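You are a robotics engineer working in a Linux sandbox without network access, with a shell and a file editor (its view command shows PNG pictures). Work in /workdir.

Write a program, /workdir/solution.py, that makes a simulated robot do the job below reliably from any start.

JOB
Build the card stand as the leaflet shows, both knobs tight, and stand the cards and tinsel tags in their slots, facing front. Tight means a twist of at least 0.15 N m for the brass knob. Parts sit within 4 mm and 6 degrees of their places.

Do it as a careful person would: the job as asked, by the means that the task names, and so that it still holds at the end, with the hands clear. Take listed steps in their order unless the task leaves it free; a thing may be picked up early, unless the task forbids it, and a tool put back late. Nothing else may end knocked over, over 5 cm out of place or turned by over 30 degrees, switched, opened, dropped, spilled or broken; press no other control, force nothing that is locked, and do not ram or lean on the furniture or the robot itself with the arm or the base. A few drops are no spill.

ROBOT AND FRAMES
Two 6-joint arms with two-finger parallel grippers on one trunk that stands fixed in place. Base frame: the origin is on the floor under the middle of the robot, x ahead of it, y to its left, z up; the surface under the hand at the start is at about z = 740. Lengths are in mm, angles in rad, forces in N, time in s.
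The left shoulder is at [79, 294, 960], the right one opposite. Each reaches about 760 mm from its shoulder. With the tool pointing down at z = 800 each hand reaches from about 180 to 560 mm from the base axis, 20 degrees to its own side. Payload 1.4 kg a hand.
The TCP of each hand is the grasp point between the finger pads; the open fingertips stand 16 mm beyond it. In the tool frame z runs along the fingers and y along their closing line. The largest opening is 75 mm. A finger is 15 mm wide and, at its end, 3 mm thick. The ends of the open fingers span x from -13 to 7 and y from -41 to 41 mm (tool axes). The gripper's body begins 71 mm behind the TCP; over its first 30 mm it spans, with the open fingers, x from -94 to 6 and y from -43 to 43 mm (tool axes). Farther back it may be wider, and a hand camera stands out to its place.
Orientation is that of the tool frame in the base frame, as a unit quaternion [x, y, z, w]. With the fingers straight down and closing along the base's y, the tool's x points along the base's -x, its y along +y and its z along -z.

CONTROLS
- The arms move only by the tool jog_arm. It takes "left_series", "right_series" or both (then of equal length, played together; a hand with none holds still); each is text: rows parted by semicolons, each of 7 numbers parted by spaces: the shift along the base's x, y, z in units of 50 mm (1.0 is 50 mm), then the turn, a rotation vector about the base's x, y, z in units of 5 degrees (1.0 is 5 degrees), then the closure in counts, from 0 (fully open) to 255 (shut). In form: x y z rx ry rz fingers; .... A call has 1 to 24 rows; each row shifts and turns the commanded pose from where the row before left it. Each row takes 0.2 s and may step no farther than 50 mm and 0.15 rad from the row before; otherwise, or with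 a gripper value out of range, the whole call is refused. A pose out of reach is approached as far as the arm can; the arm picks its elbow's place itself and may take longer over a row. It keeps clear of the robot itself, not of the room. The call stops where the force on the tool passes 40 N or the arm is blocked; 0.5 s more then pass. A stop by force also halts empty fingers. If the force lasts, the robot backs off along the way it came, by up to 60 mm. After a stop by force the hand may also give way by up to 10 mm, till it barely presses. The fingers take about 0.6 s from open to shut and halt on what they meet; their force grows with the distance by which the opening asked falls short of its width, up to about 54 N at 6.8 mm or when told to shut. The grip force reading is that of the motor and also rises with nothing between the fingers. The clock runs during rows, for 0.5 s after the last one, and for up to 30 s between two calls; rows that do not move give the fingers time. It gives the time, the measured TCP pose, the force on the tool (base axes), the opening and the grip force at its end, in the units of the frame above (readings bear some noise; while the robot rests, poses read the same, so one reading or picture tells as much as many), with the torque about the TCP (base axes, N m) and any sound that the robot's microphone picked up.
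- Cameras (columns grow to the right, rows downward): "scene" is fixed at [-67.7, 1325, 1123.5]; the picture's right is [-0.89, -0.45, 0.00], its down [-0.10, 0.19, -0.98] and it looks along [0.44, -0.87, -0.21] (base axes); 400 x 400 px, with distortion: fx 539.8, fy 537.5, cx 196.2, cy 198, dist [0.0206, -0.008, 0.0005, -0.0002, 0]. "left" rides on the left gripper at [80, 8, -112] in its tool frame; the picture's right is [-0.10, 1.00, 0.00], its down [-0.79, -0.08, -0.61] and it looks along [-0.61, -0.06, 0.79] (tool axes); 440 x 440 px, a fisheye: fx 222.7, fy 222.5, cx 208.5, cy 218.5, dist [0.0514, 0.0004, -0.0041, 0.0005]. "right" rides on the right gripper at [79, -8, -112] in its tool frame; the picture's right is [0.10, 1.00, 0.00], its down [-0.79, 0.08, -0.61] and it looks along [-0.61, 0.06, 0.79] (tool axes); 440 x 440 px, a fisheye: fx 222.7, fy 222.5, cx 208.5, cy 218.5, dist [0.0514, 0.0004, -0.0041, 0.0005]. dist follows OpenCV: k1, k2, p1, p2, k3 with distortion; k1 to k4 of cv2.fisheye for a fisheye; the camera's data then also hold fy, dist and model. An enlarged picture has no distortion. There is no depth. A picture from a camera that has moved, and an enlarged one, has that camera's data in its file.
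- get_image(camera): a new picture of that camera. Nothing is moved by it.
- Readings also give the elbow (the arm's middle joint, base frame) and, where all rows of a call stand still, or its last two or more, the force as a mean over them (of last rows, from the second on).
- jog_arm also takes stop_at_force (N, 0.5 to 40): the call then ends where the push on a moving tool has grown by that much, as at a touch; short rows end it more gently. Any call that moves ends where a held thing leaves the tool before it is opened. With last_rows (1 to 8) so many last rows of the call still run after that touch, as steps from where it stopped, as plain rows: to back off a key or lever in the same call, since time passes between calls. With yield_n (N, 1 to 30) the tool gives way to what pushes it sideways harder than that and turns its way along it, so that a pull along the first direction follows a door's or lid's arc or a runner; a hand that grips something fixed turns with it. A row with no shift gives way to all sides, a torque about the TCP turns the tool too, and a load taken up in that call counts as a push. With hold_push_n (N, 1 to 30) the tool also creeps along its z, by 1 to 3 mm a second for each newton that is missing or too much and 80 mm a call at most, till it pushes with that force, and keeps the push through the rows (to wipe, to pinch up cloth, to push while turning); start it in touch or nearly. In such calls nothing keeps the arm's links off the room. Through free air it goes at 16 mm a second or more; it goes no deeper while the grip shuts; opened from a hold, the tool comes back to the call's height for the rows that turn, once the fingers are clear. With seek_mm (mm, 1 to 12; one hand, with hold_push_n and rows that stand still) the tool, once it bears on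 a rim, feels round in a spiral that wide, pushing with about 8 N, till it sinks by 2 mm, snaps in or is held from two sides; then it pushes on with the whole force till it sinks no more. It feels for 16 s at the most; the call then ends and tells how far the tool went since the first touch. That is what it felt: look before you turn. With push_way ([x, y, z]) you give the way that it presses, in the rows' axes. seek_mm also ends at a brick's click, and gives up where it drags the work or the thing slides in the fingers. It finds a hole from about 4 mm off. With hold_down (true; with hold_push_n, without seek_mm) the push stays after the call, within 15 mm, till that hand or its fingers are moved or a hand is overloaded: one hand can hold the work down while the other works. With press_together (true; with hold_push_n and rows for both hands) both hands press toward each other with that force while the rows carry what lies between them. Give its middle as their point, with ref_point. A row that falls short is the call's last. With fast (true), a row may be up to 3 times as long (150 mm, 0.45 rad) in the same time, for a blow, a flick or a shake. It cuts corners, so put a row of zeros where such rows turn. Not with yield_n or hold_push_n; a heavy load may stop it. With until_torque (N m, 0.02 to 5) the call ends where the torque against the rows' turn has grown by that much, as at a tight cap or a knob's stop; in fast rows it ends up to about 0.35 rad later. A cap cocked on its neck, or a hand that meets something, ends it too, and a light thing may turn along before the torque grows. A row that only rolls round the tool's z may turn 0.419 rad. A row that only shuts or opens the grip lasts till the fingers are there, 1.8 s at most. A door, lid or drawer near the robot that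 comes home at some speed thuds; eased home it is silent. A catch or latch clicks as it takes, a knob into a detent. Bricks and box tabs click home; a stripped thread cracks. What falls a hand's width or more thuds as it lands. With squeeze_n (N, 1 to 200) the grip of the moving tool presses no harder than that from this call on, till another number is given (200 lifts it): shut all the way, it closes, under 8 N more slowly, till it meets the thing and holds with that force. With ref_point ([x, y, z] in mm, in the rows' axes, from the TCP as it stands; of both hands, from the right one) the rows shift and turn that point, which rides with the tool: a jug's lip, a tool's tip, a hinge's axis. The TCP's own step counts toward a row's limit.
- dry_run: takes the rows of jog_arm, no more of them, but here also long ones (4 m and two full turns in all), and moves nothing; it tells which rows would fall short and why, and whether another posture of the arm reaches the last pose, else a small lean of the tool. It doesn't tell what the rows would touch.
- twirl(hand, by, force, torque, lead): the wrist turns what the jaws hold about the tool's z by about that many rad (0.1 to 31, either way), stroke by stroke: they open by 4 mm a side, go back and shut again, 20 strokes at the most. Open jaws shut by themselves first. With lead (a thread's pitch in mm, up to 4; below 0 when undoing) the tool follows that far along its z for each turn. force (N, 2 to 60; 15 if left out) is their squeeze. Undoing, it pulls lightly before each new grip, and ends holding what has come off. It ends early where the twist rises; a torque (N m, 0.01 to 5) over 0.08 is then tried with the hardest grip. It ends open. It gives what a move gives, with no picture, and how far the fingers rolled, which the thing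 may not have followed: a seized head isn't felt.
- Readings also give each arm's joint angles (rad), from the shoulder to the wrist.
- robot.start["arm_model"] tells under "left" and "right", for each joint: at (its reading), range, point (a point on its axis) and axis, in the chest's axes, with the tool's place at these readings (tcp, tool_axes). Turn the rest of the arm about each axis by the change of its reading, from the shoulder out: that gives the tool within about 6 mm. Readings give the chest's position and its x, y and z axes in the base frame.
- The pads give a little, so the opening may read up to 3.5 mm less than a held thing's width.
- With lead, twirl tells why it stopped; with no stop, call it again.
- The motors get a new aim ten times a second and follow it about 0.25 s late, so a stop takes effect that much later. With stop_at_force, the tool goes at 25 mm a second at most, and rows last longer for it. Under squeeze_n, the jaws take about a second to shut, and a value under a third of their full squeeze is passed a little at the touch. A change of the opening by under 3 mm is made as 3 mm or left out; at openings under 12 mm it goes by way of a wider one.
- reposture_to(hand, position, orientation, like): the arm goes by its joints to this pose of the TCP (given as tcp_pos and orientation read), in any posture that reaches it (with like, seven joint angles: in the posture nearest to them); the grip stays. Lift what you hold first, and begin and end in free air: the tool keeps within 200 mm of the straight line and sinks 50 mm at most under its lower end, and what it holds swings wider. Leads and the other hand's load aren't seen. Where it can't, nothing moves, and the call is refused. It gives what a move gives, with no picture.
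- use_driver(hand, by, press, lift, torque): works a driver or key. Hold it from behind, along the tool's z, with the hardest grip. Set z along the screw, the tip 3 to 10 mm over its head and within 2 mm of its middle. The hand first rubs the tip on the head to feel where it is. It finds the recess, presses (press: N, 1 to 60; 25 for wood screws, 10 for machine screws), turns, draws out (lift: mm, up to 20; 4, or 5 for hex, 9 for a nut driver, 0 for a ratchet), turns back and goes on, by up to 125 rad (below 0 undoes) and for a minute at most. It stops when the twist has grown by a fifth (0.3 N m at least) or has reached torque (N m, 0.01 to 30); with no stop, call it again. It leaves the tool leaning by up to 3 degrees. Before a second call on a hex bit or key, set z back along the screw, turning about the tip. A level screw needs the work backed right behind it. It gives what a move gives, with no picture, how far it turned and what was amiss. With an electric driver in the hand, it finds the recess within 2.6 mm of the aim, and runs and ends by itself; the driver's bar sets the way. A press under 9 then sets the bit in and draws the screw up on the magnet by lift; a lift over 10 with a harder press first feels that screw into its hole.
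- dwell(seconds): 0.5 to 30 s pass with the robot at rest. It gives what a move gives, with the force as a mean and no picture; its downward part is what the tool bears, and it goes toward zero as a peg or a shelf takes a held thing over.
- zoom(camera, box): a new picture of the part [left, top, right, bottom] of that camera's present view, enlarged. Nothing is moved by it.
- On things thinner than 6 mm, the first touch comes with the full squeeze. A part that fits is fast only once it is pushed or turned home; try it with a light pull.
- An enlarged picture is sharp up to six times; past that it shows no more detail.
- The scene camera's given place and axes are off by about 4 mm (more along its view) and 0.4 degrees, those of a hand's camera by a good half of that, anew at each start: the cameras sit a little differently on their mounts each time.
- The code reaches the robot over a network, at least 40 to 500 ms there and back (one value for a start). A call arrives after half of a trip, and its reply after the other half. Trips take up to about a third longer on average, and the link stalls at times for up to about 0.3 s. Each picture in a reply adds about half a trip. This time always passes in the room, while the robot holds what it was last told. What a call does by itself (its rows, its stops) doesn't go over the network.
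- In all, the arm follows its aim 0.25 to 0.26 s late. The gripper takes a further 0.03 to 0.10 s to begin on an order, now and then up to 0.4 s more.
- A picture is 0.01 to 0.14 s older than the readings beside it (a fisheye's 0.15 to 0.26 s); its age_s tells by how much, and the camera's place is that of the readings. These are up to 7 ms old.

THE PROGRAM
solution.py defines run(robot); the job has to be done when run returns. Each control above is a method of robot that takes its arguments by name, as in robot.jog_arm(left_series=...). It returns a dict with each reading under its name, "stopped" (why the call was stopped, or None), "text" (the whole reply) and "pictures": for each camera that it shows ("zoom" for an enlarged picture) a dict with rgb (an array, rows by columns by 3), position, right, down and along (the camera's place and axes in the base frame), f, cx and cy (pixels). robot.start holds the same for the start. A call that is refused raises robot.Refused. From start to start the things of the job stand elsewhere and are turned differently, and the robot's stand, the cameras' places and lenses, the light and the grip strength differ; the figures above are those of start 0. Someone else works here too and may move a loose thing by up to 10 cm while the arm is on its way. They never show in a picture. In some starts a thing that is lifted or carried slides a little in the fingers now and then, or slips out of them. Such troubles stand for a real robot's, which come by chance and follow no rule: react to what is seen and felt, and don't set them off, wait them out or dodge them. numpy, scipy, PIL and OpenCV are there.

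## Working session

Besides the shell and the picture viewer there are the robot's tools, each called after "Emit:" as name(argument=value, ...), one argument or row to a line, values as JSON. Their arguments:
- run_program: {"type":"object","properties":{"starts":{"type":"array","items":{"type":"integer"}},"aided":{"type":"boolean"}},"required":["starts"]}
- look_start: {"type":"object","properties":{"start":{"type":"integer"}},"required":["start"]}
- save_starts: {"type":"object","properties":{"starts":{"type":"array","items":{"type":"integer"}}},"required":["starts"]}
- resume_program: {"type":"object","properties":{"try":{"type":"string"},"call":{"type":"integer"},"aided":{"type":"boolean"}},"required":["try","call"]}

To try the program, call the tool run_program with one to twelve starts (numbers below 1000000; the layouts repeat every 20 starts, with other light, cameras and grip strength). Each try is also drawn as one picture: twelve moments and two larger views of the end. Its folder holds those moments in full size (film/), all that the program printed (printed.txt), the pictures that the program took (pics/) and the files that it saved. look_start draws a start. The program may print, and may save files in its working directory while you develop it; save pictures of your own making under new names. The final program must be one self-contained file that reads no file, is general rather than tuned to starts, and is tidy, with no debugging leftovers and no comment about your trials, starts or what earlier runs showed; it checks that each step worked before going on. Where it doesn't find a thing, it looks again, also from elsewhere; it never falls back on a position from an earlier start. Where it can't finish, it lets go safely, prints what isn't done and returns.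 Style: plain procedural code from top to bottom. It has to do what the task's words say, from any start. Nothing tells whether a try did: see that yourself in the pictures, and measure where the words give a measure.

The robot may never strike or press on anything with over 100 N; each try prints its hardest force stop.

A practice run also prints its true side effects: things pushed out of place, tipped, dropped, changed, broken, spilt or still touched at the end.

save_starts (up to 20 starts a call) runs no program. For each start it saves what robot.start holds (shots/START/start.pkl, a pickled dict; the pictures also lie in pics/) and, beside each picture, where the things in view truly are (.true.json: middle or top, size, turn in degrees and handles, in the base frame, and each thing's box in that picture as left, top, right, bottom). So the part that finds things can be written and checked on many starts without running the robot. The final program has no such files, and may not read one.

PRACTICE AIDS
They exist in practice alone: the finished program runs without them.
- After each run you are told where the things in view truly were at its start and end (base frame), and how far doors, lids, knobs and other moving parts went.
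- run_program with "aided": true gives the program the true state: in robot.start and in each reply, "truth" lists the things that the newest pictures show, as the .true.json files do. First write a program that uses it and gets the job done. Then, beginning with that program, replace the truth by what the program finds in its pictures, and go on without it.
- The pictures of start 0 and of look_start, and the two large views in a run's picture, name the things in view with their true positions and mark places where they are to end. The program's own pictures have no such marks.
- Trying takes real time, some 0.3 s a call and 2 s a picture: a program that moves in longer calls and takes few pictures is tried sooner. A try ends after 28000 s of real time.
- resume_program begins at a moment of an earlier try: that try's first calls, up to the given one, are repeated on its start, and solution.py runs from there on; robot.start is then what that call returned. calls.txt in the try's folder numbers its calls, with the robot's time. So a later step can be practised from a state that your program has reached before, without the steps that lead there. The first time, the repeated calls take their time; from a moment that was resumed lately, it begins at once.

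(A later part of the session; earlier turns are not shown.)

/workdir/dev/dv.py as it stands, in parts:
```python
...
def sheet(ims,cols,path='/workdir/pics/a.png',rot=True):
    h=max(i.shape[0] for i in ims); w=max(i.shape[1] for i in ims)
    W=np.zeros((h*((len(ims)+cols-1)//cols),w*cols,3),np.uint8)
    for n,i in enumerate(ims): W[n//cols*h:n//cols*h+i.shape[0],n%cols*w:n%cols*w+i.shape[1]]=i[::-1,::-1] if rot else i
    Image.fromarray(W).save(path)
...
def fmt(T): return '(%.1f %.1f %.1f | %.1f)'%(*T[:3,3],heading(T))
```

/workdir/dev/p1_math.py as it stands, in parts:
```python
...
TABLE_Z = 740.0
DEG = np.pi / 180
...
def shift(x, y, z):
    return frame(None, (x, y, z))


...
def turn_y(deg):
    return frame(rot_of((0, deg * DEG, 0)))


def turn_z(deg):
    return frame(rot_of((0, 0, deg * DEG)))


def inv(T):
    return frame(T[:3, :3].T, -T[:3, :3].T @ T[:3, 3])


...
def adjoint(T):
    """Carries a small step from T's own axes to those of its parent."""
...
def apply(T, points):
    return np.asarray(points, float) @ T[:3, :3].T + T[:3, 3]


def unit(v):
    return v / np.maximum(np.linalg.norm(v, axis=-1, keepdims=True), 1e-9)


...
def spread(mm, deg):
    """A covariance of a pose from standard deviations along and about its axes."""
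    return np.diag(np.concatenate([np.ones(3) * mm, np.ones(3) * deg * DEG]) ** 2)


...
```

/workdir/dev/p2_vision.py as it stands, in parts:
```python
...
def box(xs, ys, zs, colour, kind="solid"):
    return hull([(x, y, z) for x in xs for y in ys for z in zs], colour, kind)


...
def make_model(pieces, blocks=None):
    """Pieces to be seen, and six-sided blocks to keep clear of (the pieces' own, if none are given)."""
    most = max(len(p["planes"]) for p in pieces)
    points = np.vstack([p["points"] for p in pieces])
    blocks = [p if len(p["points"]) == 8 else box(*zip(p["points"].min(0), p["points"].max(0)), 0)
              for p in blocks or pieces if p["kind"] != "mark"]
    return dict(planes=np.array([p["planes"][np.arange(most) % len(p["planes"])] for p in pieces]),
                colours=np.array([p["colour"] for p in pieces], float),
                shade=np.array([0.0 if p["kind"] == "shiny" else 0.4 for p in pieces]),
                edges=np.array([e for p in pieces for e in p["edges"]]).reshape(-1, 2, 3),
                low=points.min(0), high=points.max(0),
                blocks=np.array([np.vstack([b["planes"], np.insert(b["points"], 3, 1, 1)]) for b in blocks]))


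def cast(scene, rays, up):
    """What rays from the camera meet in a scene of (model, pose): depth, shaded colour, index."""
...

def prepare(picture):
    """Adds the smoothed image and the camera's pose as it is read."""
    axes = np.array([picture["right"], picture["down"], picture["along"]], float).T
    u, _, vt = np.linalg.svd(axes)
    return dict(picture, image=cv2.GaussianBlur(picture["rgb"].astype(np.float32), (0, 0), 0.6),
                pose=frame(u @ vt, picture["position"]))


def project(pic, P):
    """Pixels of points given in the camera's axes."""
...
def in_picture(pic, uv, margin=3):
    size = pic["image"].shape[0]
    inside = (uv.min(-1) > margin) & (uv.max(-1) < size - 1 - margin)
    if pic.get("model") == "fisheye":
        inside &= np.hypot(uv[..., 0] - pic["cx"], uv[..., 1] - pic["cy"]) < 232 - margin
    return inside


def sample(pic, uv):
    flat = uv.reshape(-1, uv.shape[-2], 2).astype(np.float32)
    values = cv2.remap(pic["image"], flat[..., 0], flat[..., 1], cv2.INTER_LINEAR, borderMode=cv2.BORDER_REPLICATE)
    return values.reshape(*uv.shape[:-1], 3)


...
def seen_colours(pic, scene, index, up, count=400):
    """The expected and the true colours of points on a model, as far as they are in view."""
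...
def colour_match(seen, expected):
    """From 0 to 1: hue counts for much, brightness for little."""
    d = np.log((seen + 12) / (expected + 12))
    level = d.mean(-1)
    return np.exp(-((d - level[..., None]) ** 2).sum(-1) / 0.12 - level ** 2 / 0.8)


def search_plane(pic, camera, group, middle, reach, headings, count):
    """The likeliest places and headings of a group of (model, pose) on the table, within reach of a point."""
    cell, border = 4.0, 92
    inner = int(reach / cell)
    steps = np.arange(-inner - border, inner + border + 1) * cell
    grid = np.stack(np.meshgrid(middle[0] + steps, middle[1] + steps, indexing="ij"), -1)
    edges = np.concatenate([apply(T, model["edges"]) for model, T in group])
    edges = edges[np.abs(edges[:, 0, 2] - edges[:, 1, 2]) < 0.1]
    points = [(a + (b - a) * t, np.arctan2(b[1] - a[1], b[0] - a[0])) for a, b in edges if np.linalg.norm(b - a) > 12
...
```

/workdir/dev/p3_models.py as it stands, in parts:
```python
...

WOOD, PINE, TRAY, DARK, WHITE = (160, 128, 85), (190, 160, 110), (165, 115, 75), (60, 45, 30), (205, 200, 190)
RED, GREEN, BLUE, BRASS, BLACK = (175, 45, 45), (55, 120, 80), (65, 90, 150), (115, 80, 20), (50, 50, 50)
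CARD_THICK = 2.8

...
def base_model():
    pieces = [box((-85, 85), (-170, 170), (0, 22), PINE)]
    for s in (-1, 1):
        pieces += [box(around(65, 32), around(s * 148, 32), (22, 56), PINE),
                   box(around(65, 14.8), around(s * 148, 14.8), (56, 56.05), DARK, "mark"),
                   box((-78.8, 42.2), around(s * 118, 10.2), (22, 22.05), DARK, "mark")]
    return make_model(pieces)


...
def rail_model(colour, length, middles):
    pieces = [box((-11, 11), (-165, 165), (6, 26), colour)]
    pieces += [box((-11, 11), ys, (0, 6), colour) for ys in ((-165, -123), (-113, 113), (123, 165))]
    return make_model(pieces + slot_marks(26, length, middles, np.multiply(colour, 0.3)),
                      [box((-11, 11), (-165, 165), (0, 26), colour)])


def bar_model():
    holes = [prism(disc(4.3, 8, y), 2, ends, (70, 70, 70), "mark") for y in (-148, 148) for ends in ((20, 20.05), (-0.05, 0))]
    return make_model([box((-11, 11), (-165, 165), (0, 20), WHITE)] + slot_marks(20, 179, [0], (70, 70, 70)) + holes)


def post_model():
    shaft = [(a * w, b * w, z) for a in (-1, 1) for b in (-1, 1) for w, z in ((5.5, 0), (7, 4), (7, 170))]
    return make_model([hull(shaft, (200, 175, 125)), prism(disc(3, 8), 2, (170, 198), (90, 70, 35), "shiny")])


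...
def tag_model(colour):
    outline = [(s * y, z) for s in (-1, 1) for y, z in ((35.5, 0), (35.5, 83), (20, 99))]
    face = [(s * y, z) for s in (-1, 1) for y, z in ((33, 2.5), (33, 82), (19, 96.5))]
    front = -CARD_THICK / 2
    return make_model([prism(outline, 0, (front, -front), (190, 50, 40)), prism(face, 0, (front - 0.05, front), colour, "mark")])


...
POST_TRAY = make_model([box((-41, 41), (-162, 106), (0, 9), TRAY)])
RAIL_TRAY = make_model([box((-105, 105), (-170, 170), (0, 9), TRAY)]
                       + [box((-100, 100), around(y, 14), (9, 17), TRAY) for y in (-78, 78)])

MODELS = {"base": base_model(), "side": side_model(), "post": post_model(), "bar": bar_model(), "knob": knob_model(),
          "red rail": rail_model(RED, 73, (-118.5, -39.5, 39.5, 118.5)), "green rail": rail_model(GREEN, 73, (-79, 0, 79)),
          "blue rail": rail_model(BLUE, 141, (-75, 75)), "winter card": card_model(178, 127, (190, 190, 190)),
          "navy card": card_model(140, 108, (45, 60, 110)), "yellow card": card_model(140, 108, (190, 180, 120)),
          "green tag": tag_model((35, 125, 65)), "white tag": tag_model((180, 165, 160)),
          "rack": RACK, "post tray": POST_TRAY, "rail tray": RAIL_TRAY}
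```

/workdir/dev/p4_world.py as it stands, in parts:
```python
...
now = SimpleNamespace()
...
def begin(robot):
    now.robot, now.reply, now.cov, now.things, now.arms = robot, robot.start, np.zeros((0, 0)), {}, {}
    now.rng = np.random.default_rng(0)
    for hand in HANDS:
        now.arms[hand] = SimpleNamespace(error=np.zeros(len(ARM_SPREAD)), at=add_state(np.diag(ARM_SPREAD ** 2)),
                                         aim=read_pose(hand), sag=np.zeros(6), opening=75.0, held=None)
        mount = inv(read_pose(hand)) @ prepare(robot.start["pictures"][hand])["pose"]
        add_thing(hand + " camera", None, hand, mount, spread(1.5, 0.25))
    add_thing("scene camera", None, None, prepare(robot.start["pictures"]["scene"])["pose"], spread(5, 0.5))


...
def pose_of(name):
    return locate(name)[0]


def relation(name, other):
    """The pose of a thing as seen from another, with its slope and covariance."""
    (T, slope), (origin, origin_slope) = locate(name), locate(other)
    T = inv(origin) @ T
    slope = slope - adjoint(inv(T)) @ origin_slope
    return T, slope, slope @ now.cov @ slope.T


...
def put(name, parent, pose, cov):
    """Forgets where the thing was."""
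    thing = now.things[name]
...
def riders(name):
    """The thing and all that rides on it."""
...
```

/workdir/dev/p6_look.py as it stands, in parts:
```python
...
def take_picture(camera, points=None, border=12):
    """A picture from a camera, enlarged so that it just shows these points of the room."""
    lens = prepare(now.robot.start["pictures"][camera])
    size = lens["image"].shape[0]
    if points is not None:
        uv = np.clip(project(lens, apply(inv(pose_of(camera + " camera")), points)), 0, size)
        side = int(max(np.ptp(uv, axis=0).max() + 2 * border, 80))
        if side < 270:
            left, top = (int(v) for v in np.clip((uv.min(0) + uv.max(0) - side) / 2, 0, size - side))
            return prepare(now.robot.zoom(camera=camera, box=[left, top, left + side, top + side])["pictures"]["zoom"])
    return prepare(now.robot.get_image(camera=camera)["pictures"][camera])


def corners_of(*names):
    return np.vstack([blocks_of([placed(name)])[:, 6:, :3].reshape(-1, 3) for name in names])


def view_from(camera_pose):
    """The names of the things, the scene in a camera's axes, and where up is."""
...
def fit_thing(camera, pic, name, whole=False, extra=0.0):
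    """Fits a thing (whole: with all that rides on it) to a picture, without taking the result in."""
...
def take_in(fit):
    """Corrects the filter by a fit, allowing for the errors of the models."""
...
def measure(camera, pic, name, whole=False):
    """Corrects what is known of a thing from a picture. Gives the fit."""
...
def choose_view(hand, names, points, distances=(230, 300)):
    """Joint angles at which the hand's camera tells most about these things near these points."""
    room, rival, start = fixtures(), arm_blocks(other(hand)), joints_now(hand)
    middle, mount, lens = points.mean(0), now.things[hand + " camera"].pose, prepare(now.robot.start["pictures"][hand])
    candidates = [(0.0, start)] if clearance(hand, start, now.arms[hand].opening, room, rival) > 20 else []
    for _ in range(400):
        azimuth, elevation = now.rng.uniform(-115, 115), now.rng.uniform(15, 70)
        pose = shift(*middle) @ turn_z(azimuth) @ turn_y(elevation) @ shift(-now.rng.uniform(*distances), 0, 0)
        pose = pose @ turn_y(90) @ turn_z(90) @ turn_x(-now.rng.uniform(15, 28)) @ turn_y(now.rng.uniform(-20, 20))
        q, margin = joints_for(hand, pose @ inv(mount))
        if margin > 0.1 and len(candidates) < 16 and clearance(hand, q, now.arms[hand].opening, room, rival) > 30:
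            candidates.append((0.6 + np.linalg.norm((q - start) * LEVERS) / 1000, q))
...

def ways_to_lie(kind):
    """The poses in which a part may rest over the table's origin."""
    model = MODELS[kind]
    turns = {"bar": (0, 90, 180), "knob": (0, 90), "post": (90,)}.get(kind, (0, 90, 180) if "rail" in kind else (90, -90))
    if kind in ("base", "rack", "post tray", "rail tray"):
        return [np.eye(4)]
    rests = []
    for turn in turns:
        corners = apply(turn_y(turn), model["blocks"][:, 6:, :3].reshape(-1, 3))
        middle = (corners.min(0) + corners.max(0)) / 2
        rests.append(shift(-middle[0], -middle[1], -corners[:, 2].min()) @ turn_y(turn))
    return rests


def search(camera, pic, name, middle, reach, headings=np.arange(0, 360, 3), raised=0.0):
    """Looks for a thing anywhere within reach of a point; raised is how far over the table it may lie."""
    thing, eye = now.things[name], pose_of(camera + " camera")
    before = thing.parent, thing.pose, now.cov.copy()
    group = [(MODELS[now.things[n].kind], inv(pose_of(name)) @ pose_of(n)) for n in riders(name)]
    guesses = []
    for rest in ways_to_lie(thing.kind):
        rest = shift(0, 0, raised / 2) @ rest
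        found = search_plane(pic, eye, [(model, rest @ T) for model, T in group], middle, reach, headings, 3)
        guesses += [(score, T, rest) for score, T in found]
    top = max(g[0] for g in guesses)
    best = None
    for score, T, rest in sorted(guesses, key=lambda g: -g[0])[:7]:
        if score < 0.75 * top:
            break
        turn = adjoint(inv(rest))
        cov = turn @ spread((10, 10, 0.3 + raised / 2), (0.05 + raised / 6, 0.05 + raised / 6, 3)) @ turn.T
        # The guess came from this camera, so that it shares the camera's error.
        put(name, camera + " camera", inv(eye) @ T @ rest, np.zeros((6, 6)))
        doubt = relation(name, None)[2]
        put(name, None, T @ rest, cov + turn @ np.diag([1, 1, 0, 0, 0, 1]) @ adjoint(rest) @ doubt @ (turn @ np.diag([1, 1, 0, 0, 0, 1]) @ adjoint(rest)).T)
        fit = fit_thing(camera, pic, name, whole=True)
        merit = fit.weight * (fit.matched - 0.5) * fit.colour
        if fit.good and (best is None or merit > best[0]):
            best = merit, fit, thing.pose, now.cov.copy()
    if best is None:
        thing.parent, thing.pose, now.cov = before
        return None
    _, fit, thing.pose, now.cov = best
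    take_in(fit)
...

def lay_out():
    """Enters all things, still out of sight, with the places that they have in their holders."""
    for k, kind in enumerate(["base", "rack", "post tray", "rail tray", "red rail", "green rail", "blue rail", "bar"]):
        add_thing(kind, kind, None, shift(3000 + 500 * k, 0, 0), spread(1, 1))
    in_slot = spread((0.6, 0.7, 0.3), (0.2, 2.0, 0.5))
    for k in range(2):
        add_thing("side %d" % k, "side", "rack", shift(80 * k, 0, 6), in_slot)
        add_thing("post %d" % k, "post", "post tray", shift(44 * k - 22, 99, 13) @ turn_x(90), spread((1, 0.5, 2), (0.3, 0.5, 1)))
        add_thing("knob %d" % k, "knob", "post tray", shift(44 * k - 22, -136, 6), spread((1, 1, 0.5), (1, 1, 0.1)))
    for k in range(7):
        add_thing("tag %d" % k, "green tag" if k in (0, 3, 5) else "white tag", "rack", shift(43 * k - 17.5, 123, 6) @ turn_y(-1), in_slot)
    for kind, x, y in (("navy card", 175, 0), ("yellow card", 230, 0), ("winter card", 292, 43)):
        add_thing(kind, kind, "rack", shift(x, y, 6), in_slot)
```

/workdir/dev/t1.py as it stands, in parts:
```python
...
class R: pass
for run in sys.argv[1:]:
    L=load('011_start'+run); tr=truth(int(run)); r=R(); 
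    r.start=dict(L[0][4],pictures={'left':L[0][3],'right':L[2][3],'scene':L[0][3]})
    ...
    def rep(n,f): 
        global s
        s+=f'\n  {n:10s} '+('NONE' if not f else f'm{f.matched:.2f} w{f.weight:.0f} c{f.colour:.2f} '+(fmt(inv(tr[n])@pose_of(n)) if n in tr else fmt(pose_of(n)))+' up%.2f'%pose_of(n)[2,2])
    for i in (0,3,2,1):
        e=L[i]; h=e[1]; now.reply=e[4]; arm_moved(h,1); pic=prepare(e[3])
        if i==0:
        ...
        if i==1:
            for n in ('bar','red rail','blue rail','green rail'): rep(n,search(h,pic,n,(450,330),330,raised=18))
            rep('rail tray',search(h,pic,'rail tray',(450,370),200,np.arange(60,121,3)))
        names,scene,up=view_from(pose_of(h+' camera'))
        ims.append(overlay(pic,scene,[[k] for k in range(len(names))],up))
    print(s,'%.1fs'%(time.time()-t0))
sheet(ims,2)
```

View /workdir/pics/a.png

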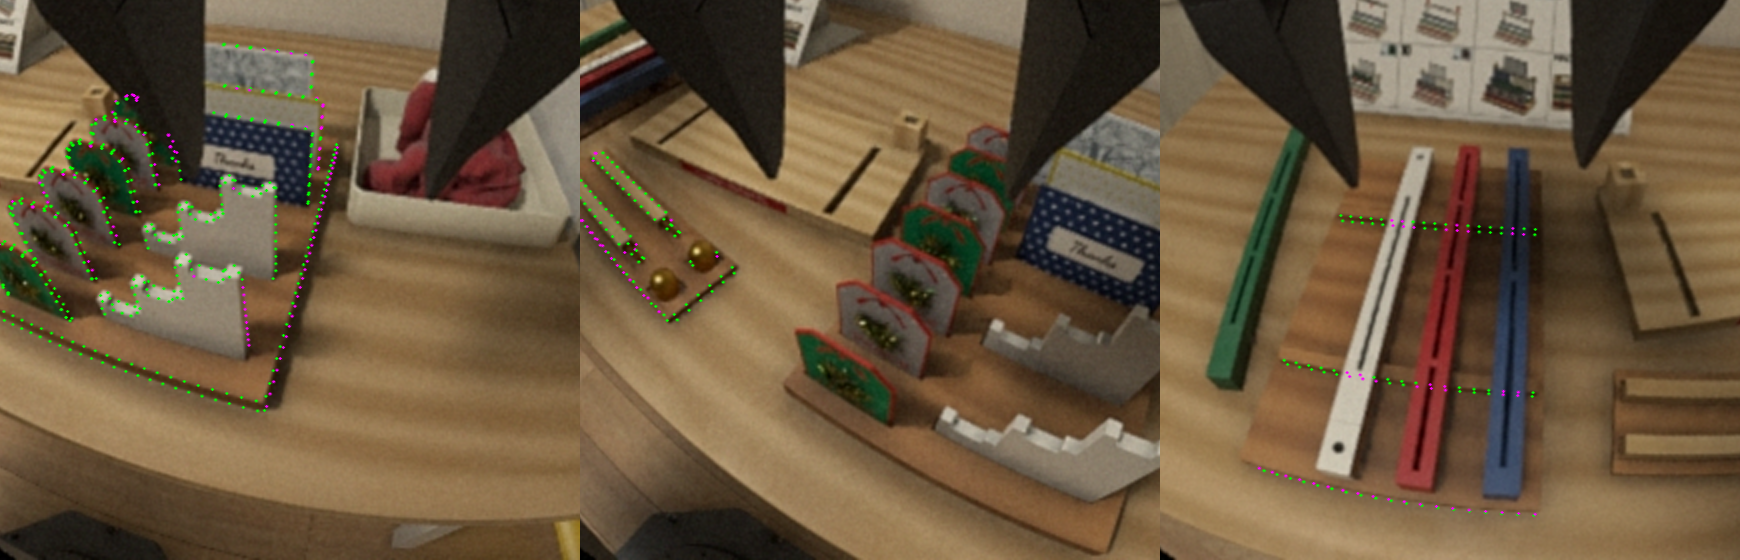

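```bash
cd /workdir/dev; python3 - <<'EOF'
s=open('p2_vision.py').read()
a=s.index('def search_plane(')
s=s[:a]+'''def template(group, eye):
    """Of a group of (model, pose) as seen from a point: points on level edges with their headings,
    and points on faces with their colours."""
    scene, up = [(model, shift(*-eye) @ T) for model, T in group], np.array([0, 0, 1.0])
    edges = np.concatenate([apply(T, model["edges"]) for model, T in group])
    edges = edges[(np.abs(edges[:, 0, 2] - edges[:, 1, 2]) < 0.1) & (np.linalg.norm(edges[:, 1] - edges[:, 0], axis=1) > 12)]
    rim = np.array([[*(a + (b - a) * t), np.arctan2(b[1] - a[1], b[0] - a[0])] for a, b in edges
                    for t in np.linspace(0, 1, 2 + int(np.sqrt(np.linalg.norm(b - a)) / 2))[1:-1]])
    rays = rim[:, :3] - eye
    rim = rim[cast(scene, unit(rays), up)[0] > np.linalg.norm(rays, axis=1) - 0.5]
    rng = np.random.default_rng(0)
    rays = unit(np.vstack([apply(T, rng.uniform(m["low"], m["high"], (8 + 24 // len(group), 3))) for m, T in scene]))
    depth, colours, hit = cast(scene, rays, up)
    return rim, (eye + rays * depth[:, None])[hit >= 0], colours[hit >= 0]


def search_plane(pic, camera, pattern, middle, reach, headings, count):
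    """The likeliest places and headings of a template on the table, within reach of a point."""
    rim, face, colours = pattern
    cell, inner = 4.0, int(reach / 4)
    border = int(np.linalg.norm(np.vstack([rim[:, :2], face[:, :2]]), axis=1).max() / cell) + 2
    steps = np.arange(-inner - border, inner + border + 1) * cell
    grid = np.stack(np.meshgrid(middle[0] + steps, middle[1] + steps, indexing="ij"), -1)

    @lru_cache(maxsize=None)
    def flattened(level):
        P = apply(inv(camera), np.insert(grid, 2, TABLE_Z + 7 * level, 2)).astype(np.float32)
        uv = project(pic, P)
        rgb = sample(pic, uv)
        return rgb, in_picture(pic, uv), np.gradient(np.log(rgb + 20), axis=(0, 1))

    @lru_cache(maxsize=None)
    def edges_along(level, way):
        _, inside, (gx, gy) = flattened(level)
        sine, cosine = np.sin(way * np.pi / 12), np.cos(way * np.pi / 12)
        across, along = (np.sqrt(cv2.transform(g * g, np.ones((1, 3)))) for g in (gy * cosine - gx * sine, gx * cosine + gy * sine))
        return cv2.GaussianBlur(np.clip(across - 0.5 * along, 0, 0.15) / 0.15 * inside, (0, 0), 0.8)

    @lru_cache(maxsize=None)
    def likeness(level, colour):
        rgb, inside, _ = flattened(level)
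        return cv2.GaussianBlur(colour_match(rgb, np.array(colour, np.float32)) * inside, (0, 0), 0.8)

    tints = [likeness(round(p[2] / 7), tuple(np.round(c / 8) * 8)) for p, c in zip(face, colours)]
    scores = np.zeros((len(headings), 2 * inner + 1, 2 * inner + 1), np.float32)
    for score, angle in zip(scores, headings):
        lines = [edges_along(round(p[2] / 7), round((p[3] + angle * DEG) * 12 / np.pi) % 12) for p in rim]
        for layers, points in ((lines, rim), (tints, face)):
            cells = np.round(apply(turn_z(angle), points[:, :3])[:, :2] / cell).astype(int) + border
            score += sum(layer[i:i + len(score), j:j + len(score)] for layer, (i, j) in zip(layers, cells)) / len(points)
    peaks = np.argwhere(scores == maximum_filter(scores, (5, 7, 7)))
    peaks = peaks[np.argsort(-scores[tuple(peaks.T)])[:count]]
    return [(scores[a, i, j], shift(*grid[border + i, border + j], TABLE_Z) @ turn_z(headings[a])) for a, i, j in peaks]
'''
s=s.replace('''    d = np.log((seen + 12) / (expected + 12))
    level = d.mean(-1)
    return np.exp(-((d - level[..., None]) ** 2).sum(-1) / 0.12 - level ** 2 / 0.8)''','''    red, green, blue = np.moveaxis(np.log((seen + 12) / (expected + 12)), -1, 0)
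    level = (red + green + blue) / 3
    return np.exp(-((red - level) ** 2 + (green - level) ** 2 + (blue - level) ** 2) / 0.08 - level ** 2 / 0.8)''')
s=s.replace('''def prepare(picture):
    """Adds the smoothed image and the camera's pose as it is read."""''','''def prepare(picture, gain=1.0):
    """Adds the balanced, smoothed image and the camera's pose as it is read."""''').replace('''picture["rgb"].astype(np.float32), (0, 0), 0.6)''','''(picture["rgb"] * gain).astype(np.float32), (0, 0), 0.6)''')
open('p2_vision.py','w').write(s)
s=open('p3_models.py').read()
a=s.index('RAIL_TRAY = '); b=s.index('MODELS = ')
s=s[:a]+'\n'+s[b:]
s=s.replace(', "rail tray": RAIL_TRAY','')
open('p3_models.py','w').write(s)
s=open('p6_look.py').read()
s=s.replace(', "rail tray"','')
s=s.replace('''    lens = prepare(now.robot.start["pictures"][camera])
    size''','''    lens, gain = now.lenses[camera], now.gains[camera]
    size''').replace('["pictures"]["zoom"])','["pictures"]["zoom"], gain)').replace('["pictures"][camera])\n\n\ndef corners','["pictures"][camera], gain)\n\n\ndef corners')
s=s.replace('prepare(now.robot.start["pictures"][hand])','now.lenses[hand]')
s=s.replace('''def corners_of(''','''def balance(camera, pic):
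    """Sets the camera's gains by the colour of the table. Gives the picture anew."""
    eye = pose_of(camera + " camera")
    points = apply(inv(eye), now.rng.uniform((200, -500, TABLE_Z), (700, 600, TABLE_Z), (1500, 3)))
    uv = project(pic, points)
    bare = in_picture(pic, uv) & (cast(*view_from(eye)[1:2], unit(points), eye[2, :3])[0] > np.linalg.norm(points, axis=1) - 1)
    now.gains[camera] = now.gains[camera] * WOOD / np.median(sample(pic, uv[None])[0][bare], axis=0)
    return prepare(pic, now.gains[camera])


def corners_of(''')
s=s.replace('cast(*view_from(eye)[1:2], unit','cast(view_from(eye)[1], unit')
s=s.replace('''        found = search_plane(pic, eye, [(model, rest @ T) for model, T in group], middle, reach, headings, 3)
''','''        seen_from = eye[:3, 3] - (*middle, TABLE_Z) if np.ptp(headings) < 90 else np.array([0, 0, 3000.0])
        pattern = template([(model, rest @ T) for model, T in group], seen_from)
        found = search_plane(pic, eye, pattern, middle, reach, headings, 4)
''')
a=s.index('        turn = adjoint(inv(rest))'); b=s.index('        fit = fit_thing(camera, pic, name, whole=True)')
s=s[:a]+'''        put(name, None, T @ rest, np.zeros((6, 6)))
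        turn = adjoint(inv(rest))
        doubt = spread((25, 25, 0.3 + raised / 2), (0.05 + raised / 6, 0.05 + raised / 6, 5))
        now.cov[thing.at, thing.at] = turn @ doubt @ turn.T
'''+s[b:]
open('p6_look.py','w').write(s)
s=open('p4_world.py').read()
s=s.replace('''    now.rng = np.random.default_rng(0)
''','''    now.rng = np.random.default_rng(0)
    now.lenses = {camera: prepare(picture) for camera, picture in robot.start["pictures"].items()}
    now.gains = {camera: np.ones(3) for camera in now.lenses}
''').replace('prepare(robot.start["pictures"][hand])["pose"]','now.lenses[hand]["pose"]').replace('prepare(robot.start["pictures"]["scene"])["pose"]','now.lenses["scene"]["pose"]')
open('p4_world.py','w').write(s)
s=open('t1.py').read()
s=s.replace("pic=prepare(e[3])","pic=prepare(e[3],now.gains[h])\n        if i in (0,3): pic=balance(h,pic)\n        else: rep('base',measure(h,pic,'base'))")
s=s.replace("            rep('rail tray',search(h,pic,'rail tray',(450,370),200,np.arange(60,121,3)))\n","")
s=s.replace("search(h,pic,n,(450,330),330,raised=18)","search(h,pic,n,(450,330),330,raised=18))\n        if i==1: (print(now.gains)")
s=s.replace("        if i==1: (print(now.gains))\n","")
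open('t1.py','w').write(s)
EOF
python3 t1.py 35 20 21 23 28 34 39 32 2>&1 | cut -c1-90
```

```text
35
  base       m0.89 w49 c0.88 (0.2 -3.3 -0.0 | -1.0) up1.00
  base       m0.86 w37 c0.74 (0.8 -8.8 -0.0 | -1.7) up1.00
  post tray  m0.75 w27 c0.83 (6.2 -4.4 0.0 | -1.6) up1.00
  base       m0.81 w37 c0.75 (-1.3 -8.7 -0.0 | -1.3) up1.00
  rack       m0.84 w176 c0.77 (-4.2 -2.4 -0.0 | -1.4) up1.00
  base       m0.89 w45 c0.89 (-1.9 -8.0 0.0 | -0.7) up1.00
  bar        m1.00 w12 c0.85 (13.2 5.8 3.6 | 162.4) up0.06
  red rail   m0.99 w42 c0.50 (7.5 4.6 -1.1 | -1.1) up1.00
  blue rail  m1.00 w24 c0.44 (7.0 4.4 -3.1 | 179.0) up1.00
  green rail m0.93 w27 c0.52 (13.2 3.5 7.6 | 179.0) up1.00 8.5s
20
  base       m0.83 w41 c0.88 (0.4 2.9 0.0 | 0.3) up1.00
  base       m0.88 w38 c0.80 (-1.0 -1.2 0.0 | -0.6) up1.00
  post tray  m0.71 w34 c0.69 (-0.5 -1.9 0.0 | 0.3) up1.00
  base       m0.80 w44 c0.77 (-0.2 -0.6 -0.0 | -0.3) up1.00
  rack       m0.87 w217 c0.80 (0.5 -0.6 -0.0 | -0.1) up1.00
  base       m0.88 w24 c0.89 (-4.1 2.4 0.0 | -0.0) up1.00
  bar        m1.00 w20 c0.87 (-1.5 -6.5 -2.9 | -179.4) up1.00
  red rail   m1.00 w36 c0.52 (-0.9 -6.0 -2.7 | -179.7) up1.00
  blue rail  NONE
  green rail m0.95 w37 c0.66 (-5.7 -4.0 -1.3 | -178.8) up1.00 7.1s
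21
  base       NONE
  base       m0.00 w0 c0.50 (2440.4 190.0 -740.0 | 3.0) up1.00
  post tray  m0.90 w32 c0.85 (1.8 0.1 0.0 | -1.6) up1.00
  base       m0.00 w0 c0.50 (2440.4 190.0 -740.0 | 3.0) up1.00
  rack       m0.84 w179 c0.73 (2.9 -0.2 -0.0 | -1.3) up1.00
  base       m0.00 w0 c0.50 (2440.4 190.0 -740.0 | 3.0) up1.00
  bar        m0.85 w18 c0.89 (-7.5 4.9 -6.0 | -179.5) up1.00
  red rail   m1.00 w35 c0.57 (-10.2 4.2 -5.7 | 0.5) up1.00
  blue rail  m0.92 w11 c0.65 (-30.4 3.5 16.9 | -67.4) up0.01
  green rail m1.00 w33 c0.54 (-10.0 -4.0 4.1 | -178.6) up1.00 8.1s
23
  base       m0.84 w50 c0.82 (-9.2 7.1 0.0 | 1.4) up1.00
  base       m0.86 w30 c0.76 (-6.5 5.3 0.0 | 0.7) up1.00
  post tray  m0.87 w28 c0.80 (-5.7 -3.9 0.0 | 1.2) up1.00
  base       m0.77 w35 c0.73 (-6.1 3.2 -0.0 | -0.0) up1.00
  rack       m0.84 w153 c0.75 (1.1 3.5 -0.0 | 0.8) up1.00
  base       m0.92 w39 c0.82 (-7.9 8.9 0.0 | 0.3) up1.00
  bar        m1.00 w21 c0.83 (-8.9 -12.2 -3.2 | 0.6) up1.00
  red rail   m0.98 w43 c0.39 (-7.1 -11.3 -3.6 | 0.6) up1.00
  blue rail  m0.99 w35 c0.45 (-5.2 -7.1 -6.8 | 0.9) up1.00
  green rail m0.99 w36 c0.69 (-14.3 -8.2 -10.4 | 0.1) up0.99 7.9s
28
  base       m0.88 w43 c0.86 (-7.5 -8.5 -0.0 | -4.7) up1.00
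  base       m0.86 w37 c0.78 (-0.8 -1.0 -0.0 | -2.3) up1.00
  post tray  m0.82 w24 c0.89 (2.6 4.0 0.0 | -2.9) up1.00
  base       m0.93 w41 c0.82 (-3.0 -0.5 -0.0 | -1.4) up1.00
  rack       m0.82 w195 c0.76 (-7.1 4.4 -0.0 | -0.5) up1.00
  base       m0.96 w26 c0.89 (-6.6 2.3 0.0 | -0.4) up1.00
  bar        m1.00 w20 c0.77 (-3.2 -2.2 -2.5 | 179.3) up1.00
  red rail   m1.00 w44 c0.49 (-2.4 -3.9 -3.4 | -0.8) up1.00
  blue rail  m0.91 w32 c0.45 (-0.9 -2.7 -3.0 | -0.7) up1.00
  green rail m0.91 w15 c0.68 (-11.1 2.9 13.3 | 43.1) up0.01 7.6s
34
  base       m0.81 w34 c0.88 (14.1 26.4 -0.0 | 5.4) up1.00
  base       m0.84 w41 c0.81 (1.3 14.9 -0.0 | 2.6) up1.00
  post tray  m0.82 w26 c0.88 (-0.5 4.3 0.0 | 2.8) up1.00
  base       m0.93 w36 c0.80 (-1.0 10.4 -0.0 | 1.3) up1.00
  rack       m0.87 w180 c0.73 (6.9 5.3 0.0 | 0.9) up1.00
  base       m0.92 w25 c0.80 (-2.1 9.0 -0.0 | 0.6) up1.00
  bar        m0.94 w19 c0.77 (-3.4 -4.0 -5.2 | 1.9) up1.00
  red rail   m0.91 w31 c0.47 (-2.5 -17.9 -4.2 | 1.1) up1.00
  blue rail  m0.98 w26 c0.40 (-3.8 -4.3 -3.1 | 0.9) up1.00
  green rail m0.99 w30 c0.48 (-6.3 -5.1 -4.7 | 2.0) up1.00 7.6s
39
  base       m0.85 w54 c0.91 (2.7 -7.5 -0.0 | 2.2) up1.00
  base       m0.85 w57 c0.69 (-3.5 -5.2 -0.0 | 1.5) up1.00
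  post tray  m0.92 w23 c0.69 (-1.4 -10.0 0.0 | 2.1) up1.00
  base       m0.95 w46 c0.60 (-9.0 -5.8 -0.1 | 0.4) up1.00
  rack       m0.86 w224 c0.81 (-10.2 -4.2 -0.0 | 0.3) up1.00
  base       m0.96 w21 c0.87 (-8.4 -3.2 -0.0 | 0.1) up1.00
  bar        m1.00 w18 c0.90 (6.1 -0.9 -5.9 | -0.2) up1.00
  red rail   m0.98 w29 c0.49 (6.6 -1.7 -4.9 | -0.5) up1.00
  blue rail  m1.00 w22 c0.45 (8.3 3.7 -7.6 | -1.2) up1.00
  green rail m0.97 w23 c0.63 (0.0 13.7 -0.1 | 179.8) up1.00 7.3s
32
  base       m0.80 w46 c0.82 (-12.6 -5.2 -0.0 | -2.4) up1.00
  base       m0.84 w49 c0.64 (-10.5 1.0 0.0 | -0.7) up1.00
  post tray  m0.94 w31 c0.75 (-8.2 -4.5 0.0 | 0.0) up1.00
  base       m0.93 w44 c0.64 (-15.2 -1.7 -0.0 | -0.7) up1.00
  rack       m0.89 w214 c0.72 (-16.6 -2.8 -0.0 | -0.1) up1.00
  base       m0.95 w28 c0.85 (-12.3 -3.4 -0.0 | -1.0) up1.00
  bar        m0.94 w11 c0.81 (5.1 10.2 8.5 | 179.2) up-1.00
  red rail   m0.99 w33 c0.55 (5.1 -1.3 -4.9 | -1.1) up1.00
  blue rail  m1.00 w25 c0.43 (6.8 -1.8 -6.3 | -1.1) up1.00
  green rail m0.97 w36 c0.59 (-0.6 7.0 -5.0 | -0.3) up1.00 7.4s
```

```bash
cd /workdir/dev; python3 - <<'EOF'
s=open('p2_vision.py').read()
s=s.replace('''    rays = unit(np.vstack([apply(T, rng.uniform(m["low"], m["high"], (8 + 24 // len(group), 3))) for m, T in scene]))
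''','''    rays = unit(np.vstack([apply(T, [*rng.uniform(m["low"], m["high"], (4 + 20 // len(group), 3)), *m["middles"]])
                           for m, T in scene]))
''')
s=s.replace('''                low=points.min(0)''','''                middles=np.array([p["points"].mean(0) + np.ptp(p["points"], axis=0) * t for p in pieces for t in (-0.3, 0, 0.3)]),
                low=points.min(0)''')
open('p2_vision.py','w').write(s)
s=open('p6_look.py').read()
a=s.index('def ways_to_lie('); b=s.index('def lay_out(')
s=s[:a]+'''def ways_to_lie(kind):
    """The poses in which a thing may rest over the table's origin."""
    if kind in ("base", "rack", "post tray"):
        return [np.eye(4)]
    rests = []
    for turn in (0, 90, -90, 180) if kind in BEAMS else (0, 90) if kind == "knob" else (90, -90):
        corners = apply(turn_y(turn), MODELS[kind]["blocks"][:, 6:, :3].reshape(-1, 3))
        middle = (corners.min(0) + corners.max(0)) / 2
        rests.append(shift(-middle[0], -middle[1], -corners[:, 2].min()) @ turn_y(turn))
    return rests


def search(camera, pic, name, middle, reach, headings=np.arange(0, 360, 3), raised=0.0):
    """Looks for a thing anywhere within reach of a point; raised is how far over the table it may lie."""
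    thing, eye = now.things[name], pose_of(camera + " camera")
    before = thing.parent, thing.pose, now.cov.copy()
    group = [(MODELS[now.things[n].kind], inv(pose_of(name)) @ pose_of(n)) for n in riders(name)]
    seen_from = eye[:3, 3] - (*middle, TABLE_Z) if np.ptp(headings) < 90 else np.array([0, 0, 3000.0])
    rests, beam, guesses = [shift(0, 0, raised / 2) @ rest for rest in ways_to_lie(thing.kind)], thing.kind in BEAMS, []
    for rest in rests[:1] if beam else rests:
        pattern = template([(model, rest @ T) for model, T in group], seen_from)
        for score, T in search_plane(pic, eye, pattern, middle, reach, headings[headings < 180] if beam else headings, 6):
            guesses += [(score, T, each) for each in (rests if beam else [rest])]
    guesses.sort(key=lambda guess: -guess[0])
    best = None
    for score, T, rest in guesses[:12]:
        if score < (0.9 if best else 0.6) * guesses[0][0]:
            break
        turn, doubt = adjoint(inv(rest)), spread((15, 15, 0.3 + raised / 2), (0.05 + raised / 6, 0.05 + raised / 6, 3))
        put(name, None, T @ rest, turn @ doubt @ turn.T)
        fit = fit_thing(camera, pic, name, whole=True)
        merit = fit.weight * (fit.matched - 0.5) * fit.colour
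        if fit.good and (best is None or merit > best[0]):
            best = merit, fit, thing.pose, now.cov.copy()
    if best is None:
        thing.parent, thing.pose, now.cov = before
        return None
    _, fit, thing.pose, now.cov = best
    now.cov[thing.at, thing.at] *= 3
    fit.cov = relation(name, camera + " camera")[2]
    take_in(fit)
    return fit


'''+s[b:]
s=s.replace("    now.cov[thing.at, thing.at] *= 3\n    fit.cov = relation(name, camera + \" camera\")[2]\n","    now.cov[thing.at, thing.at] *= 3\n")
open('p6_look.py','w').write(s)
s=open('p3_models.py').read()
s=s.replace('MODELS = ','BEAMS = ("red rail", "green rail", "blue rail", "bar")\nMODELS = ')
s=s.replace('''(0, 22), PINE)]
''','''(0, 22), PINE), box((-85.05, -85), (-55, 55), (4, 18), (200, 70, 70), "mark")]
''')
open('p3_models.py','w').write(s)
s=open('t1.py').read()
s=s.replace("        ims.append(","""        for k,n in enumerate(names):
            ex,se=seen_colours(pic,scene,k,up)
            for c in np.unique(ex.round(-1),axis=0):
                m=(ex.round(-1)==c).all(1)
                if m.sum()>25: COL.setdefault((now.things[n].kind,tuple(c.astype(int))),[]).append(np.median(se[m],0))
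        if i==3: LAB=(pic,inv(pose_of(h+' camera'))@pose_of('base'))
        ims.append(""").replace("for run in sys","COL={}\nfor run in sys").replace("else: rep('base',measure(h,pic,'base'))","else: measure(h,pic,'base')").replace("rep('base',measure(h,pic,'base'))","measure(h,pic,'base')")
s=s.replace("f'\\n  {n:10s} '","f' | {n[:5]} '").replace("(fmt(inv(tr[n])@pose_of(n)) if n in tr else fmt(pose_of(n)))+","").replace(" c{f.colour:.2f} '+","'+").replace("' up%.2f'","' %.0f'")
s+='''
for k,v in sorted(COL.items()):
    if len(v)>5: print(k[0],[int(x) for x in k[1]],np.median(v,0).round(),np.std(np.log(v),0),len(v))
pic,C=LAB; ys=np.arange(-70,71,5.); print(sample(pic,project(pic,apply(C,[[-85,y,11] for y in ys]))[None])[0][:,:2].round().T)
'''
open('t1.py','w').write(s)
EOF
python3 t1.py 35 20 21 23 28 34 39 32 2>&1
```

```text
35 | base m0.87 w57 1 | post  m0.75 w27 1 | rack m0.84 w176 1 | bar m0.86 w21 1 | red r m0.99 w42 1 | blue  m1.00 w24 1 | green m0.93 w27 1 3.2s
20 | base m0.81 w49 1 | post  m0.70 w34 1 | rack m0.87 w217 1 | bar m1.00 w20 1 | red r m1.00 w36 1 | blue  NONE | green m0.96 w38 1 4.2s
21 | base m0.83 w48 1 | post  m0.92 w32 1 | rack m0.85 w180 1 | bar m0.85 w18 1 | red r m0.95 w35 1 | blue  m0.96 w15 0 | green m1.00 w32 1 3.6s
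23 | base m0.82 w58 1 | post  m0.87 w27 1 | rack m0.84 w153 1 | bar m1.00 w21 1 | red r m0.99 w43 1 | blue  m0.99 w35 1 | green m0.98 w36 1 4.1s
28 | base m0.86 w51 1 | post  m0.82 w24 1 | rack m0.82 w195 1 | bar m1.00 w20 1 | red r m0.99 w44 1 | blue  m0.91 w31 1 | green m0.93 w16 0 4.0s
34 | base m0.81 w41 1 | post  m0.85 w26 1 | rack m0.87 w181 1 | bar m0.94 w19 1 | red r m1.00 w28 1 | blue  m0.97 w25 1 | green m0.99 w29 1 3.9s
39 | base m0.83 w62 1 | post  m0.85 w24 1 | rack m0.87 w224 1 | bar m1.00 w18 1 | red r m0.98 w29 1 | blue  m1.00 w22 1 | green m0.97 w23 1 4.2s
32 | base m0.79 w55 1 | post  m0.94 w31 1 | rack m0.89 w214 1 | bar m0.96 w20 1 | red r m0.98 w33 1 | blue  m0.99 w25 1 | green m0.97 w36 1 3.3s
bar [70, 70, 70] [137. 136. 118.] [0.1  0.12 0.13] 8
bar [200, 200, 190] [217. 219. 194.] [0.13 0.14 0.15] 8
base [190, 160, 110] [250. 220. 137.] [0.14 0.15 0.14] 32
blue rail [20, 30, 40] [28. 43. 61.] [0.23 0.23 0.23] 6
blue rail [60, 90, 150] [ 59.  77. 102.] [0.15 0.17 0.18] 7
green rail [20, 40, 20] [35. 80. 48.] [0.24 0.24 0.27] 7
green rail [50, 120, 80] [ 72. 129.  82.] [0.13 0.16 0.16] 8
green tag [20, 70, 40] [39. 77. 37.] [0.24 0.14 0.1 ] 23
knob [120, 80, 20] [139.  95.  22.] [0.08 0.12 0.15] 30
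navy card [30, 40, 70] [53. 59. 71.] [0.13 0.13 0.1 ] 8
post [120, 100, 70] [165. 127.  72.] [0.27 0.34 0.59] 10
post [120, 110, 80] [162. 126.  79.] [0.22 0.2  0.24] 20
post [200, 170, 120] [269. 229. 148.] [0.26 0.22 0.18] 38
post tray [160, 110, 70] [194. 141.  87.] [0.14 0.16 0.17] 18
rack [160, 110, 70] [161. 119.  69.] [0.07 0.1  0.09] 8
red rail [50, 10, 10] [106.  27.  24.] [0.15 0.21 0.2 ] 8
red rail [170, 40, 40] [151.  56.  50.] [0.13 0.15 0.16] 8
side [120, 120, 110] [182. 165. 131.] [0.16 0.17 0.17] 16
side [200, 200, 190] [245. 249. 195.] [0.15 0.17 0.16] 13
white tag [110, 100, 90] [126. 110.  90.] [0.09 0.12 0.15] 31
winter card [110, 110, 110] [180. 184. 162.] [0.07 0.09 0.07] 8
yellow card [110, 110, 70] [191. 182. 142.] [0.08 0.1  0.12] 8
[[147. 141. 140. 146. 154. 162. 148. 166. 154. 174. 154. 166. 173. 163. 160. 153. 171. 154. 154. 150. 164. 149. 167. 151. 148. 142. 140. 134. 142.]
 [ 54.  47.  45.  52.  72.  98.  84. 109.  89. 107.  80.  95. 106.  92.  83.  75. 101.  89.  94.  90. 102.  78.  96.  74.  64.  53.  54.  51.  76.]]
```

```bash
cd /workdir/dev; python3 - <<'EOF'
s=open('p3_models.py').read()
a=s.index('WOOD, PINE'); b=s.index('CARD_THICK =')
s=s[:a]+'''WOOD, PINE, TRAY, DARK, WHITE = (160, 128, 85), (230, 200, 125), (178, 130, 78), (70, 55, 35), (235, 232, 195)
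RED, GREEN, BLUE, BRASS, BLACK = (155, 55, 48), (70, 128, 80), (59, 78, 108), (130, 90, 22), (55, 55, 48)
'''+s[b:]
for a,b in [('(-55, 55), (4, 18), (200, 70, 70)','(-70, 70), (4, 18), (210, 90, 75)'),('np.multiply(colour, 0.3)','np.multiply(colour, 0.45)'),('(70, 70, 70)','(110, 110, 95)'),('(200, 175, 125)','(250, 210, 135)'),
 ('(190, 190, 190)','(245, 250, 220)'),('(45, 60, 110)','(72, 82, 101)'),('(190, 180, 120)','(260, 248, 185)'),('(35, 125, 65)','(56, 115, 55)'),('(180, 165, 160)','(185, 165, 135)'),('(190, 50, 40)','(200, 70, 45)')]:
    assert a in s; s=s.replace(a,b)
open('p3_models.py','w').write(s)
s=open('p2_vision.py').read()
s=s.replace('else 0.4 for p','else 0.33 for p')
open('p2_vision.py','w').write(s)
s=open('t1.py').read()
s=s[:s.index('for k,v in sorted(COL')]
s=s.replace("        if i==3: LAB","""        if i in (1,2):
            B=pose_of('base' if i==1 else 'rack'); B=shift(*B[:3,3]) if i==1 else B
            xs=np.arange(400,-100,-2.5); ys=np.arange(650,50,-2.5) if i==1 else np.arange(50,-450,-2.5)
            g=np.array([[[x,y,0] for y in ys] for x in xs]); im=sample(pic,project(pic,apply(inv(pose_of(h+' camera'))@B,g))).clip(0,255).astype(np.uint8)
            im[::40]//=2; im[:,20::40]//=2; TOP.append(im)
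        if i==3: LAB""").replace("COL={}","COL={}; TOP=[]").replace("'+' %.0f'"," c{f.colour:.2f}'+' %.0f'")
s=s.replace("sheet(ims,2)","sheet([np.hstack([TOP[k+1],TOP[k]]) for k in range(0,len(TOP),2)],3,rot=False)")
open('t1.py','w').write(s)
EOF
python3 t1.py 35 20 21 23 28 34 39 32 2>&1
```

```text
35 | base m0.91 w53 c0.92 1 | post  m0.78 w31 c0.87 1 | rack m0.82 w180 c0.81 1 | bar m0.87 w21 c0.90 1 | red r m0.99 w42 c0.74 1 | blue  m1.00 w24 c0.76 1 | green m0.93 w27 c0.71 1 3.7s
20 | base m0.86 w45 c0.87 1 | post  m0.75 w38 c0.63 1 | rack m0.86 w219 c0.81 1 | bar m1.00 w20 c0.91 1 | red r m0.99 w36 c0.83 1 | blue  NONE | green m0.96 w38 c0.85 1 4.6s
21 | base m0.97 w42 c0.88 1 | post  m0.84 w39 c0.90 1 | rack m0.84 w180 c0.75 1 | bar m0.85 w18 c0.93 1 | red r m1.00 w35 c0.79 1 | blue  m1.00 w15 c0.82 0 | green m0.99 w32 c0.73 1 3.9s
23 | base m0.89 w54 c0.89 1 | post  m0.91 w30 c0.85 1 | rack m0.83 w157 c0.81 1 | bar m1.00 w21 c0.88 1 | red r m0.99 w43 c0.77 1 | blue  m0.98 w35 c0.80 1 | green m0.99 w36 c0.81 1 3.9s
28 | base m0.90 w48 c0.88 1 | post  m0.79 w33 c0.94 1 | rack m0.80 w198 c0.78 1 | bar m1.00 w20 c0.88 1 | red r m1.00 w44 c0.82 1 | blue  m0.91 w31 c0.75 1 | green m0.97 w19 c0.84 0 3.7s
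34 | base m0.92 w37 c0.93 1 | post  m0.86 w28 c0.92 1 | rack m0.87 w184 c0.78 1 | bar m0.93 w19 c0.89 1 | red r m0.93 w28 c0.69 1 | blue  m0.97 w25 c0.62 1 | green m0.98 w30 c0.73 1 3.9s
39 | base m0.90 w57 c0.89 1 | post  m0.81 w27 c0.72 1 | rack m0.87 w228 c0.87 1 | bar m1.00 w18 c0.95 1 | red r m0.98 w29 c0.82 1 | blue  m1.00 w22 c0.72 1 | green m0.97 w23 c0.83 1 4.2s
32 | base m0.80 w54 c0.83 1 | post  m0.92 w37 c0.84 1 | rack m0.88 w217 c0.81 1 | bar m1.00 w18 c0.92 1 | red r m0.98 w33 c0.79 1 | blue  m0.99 w25 c0.69 1 | green m0.96 w35 c0.85 1 3.4s
```

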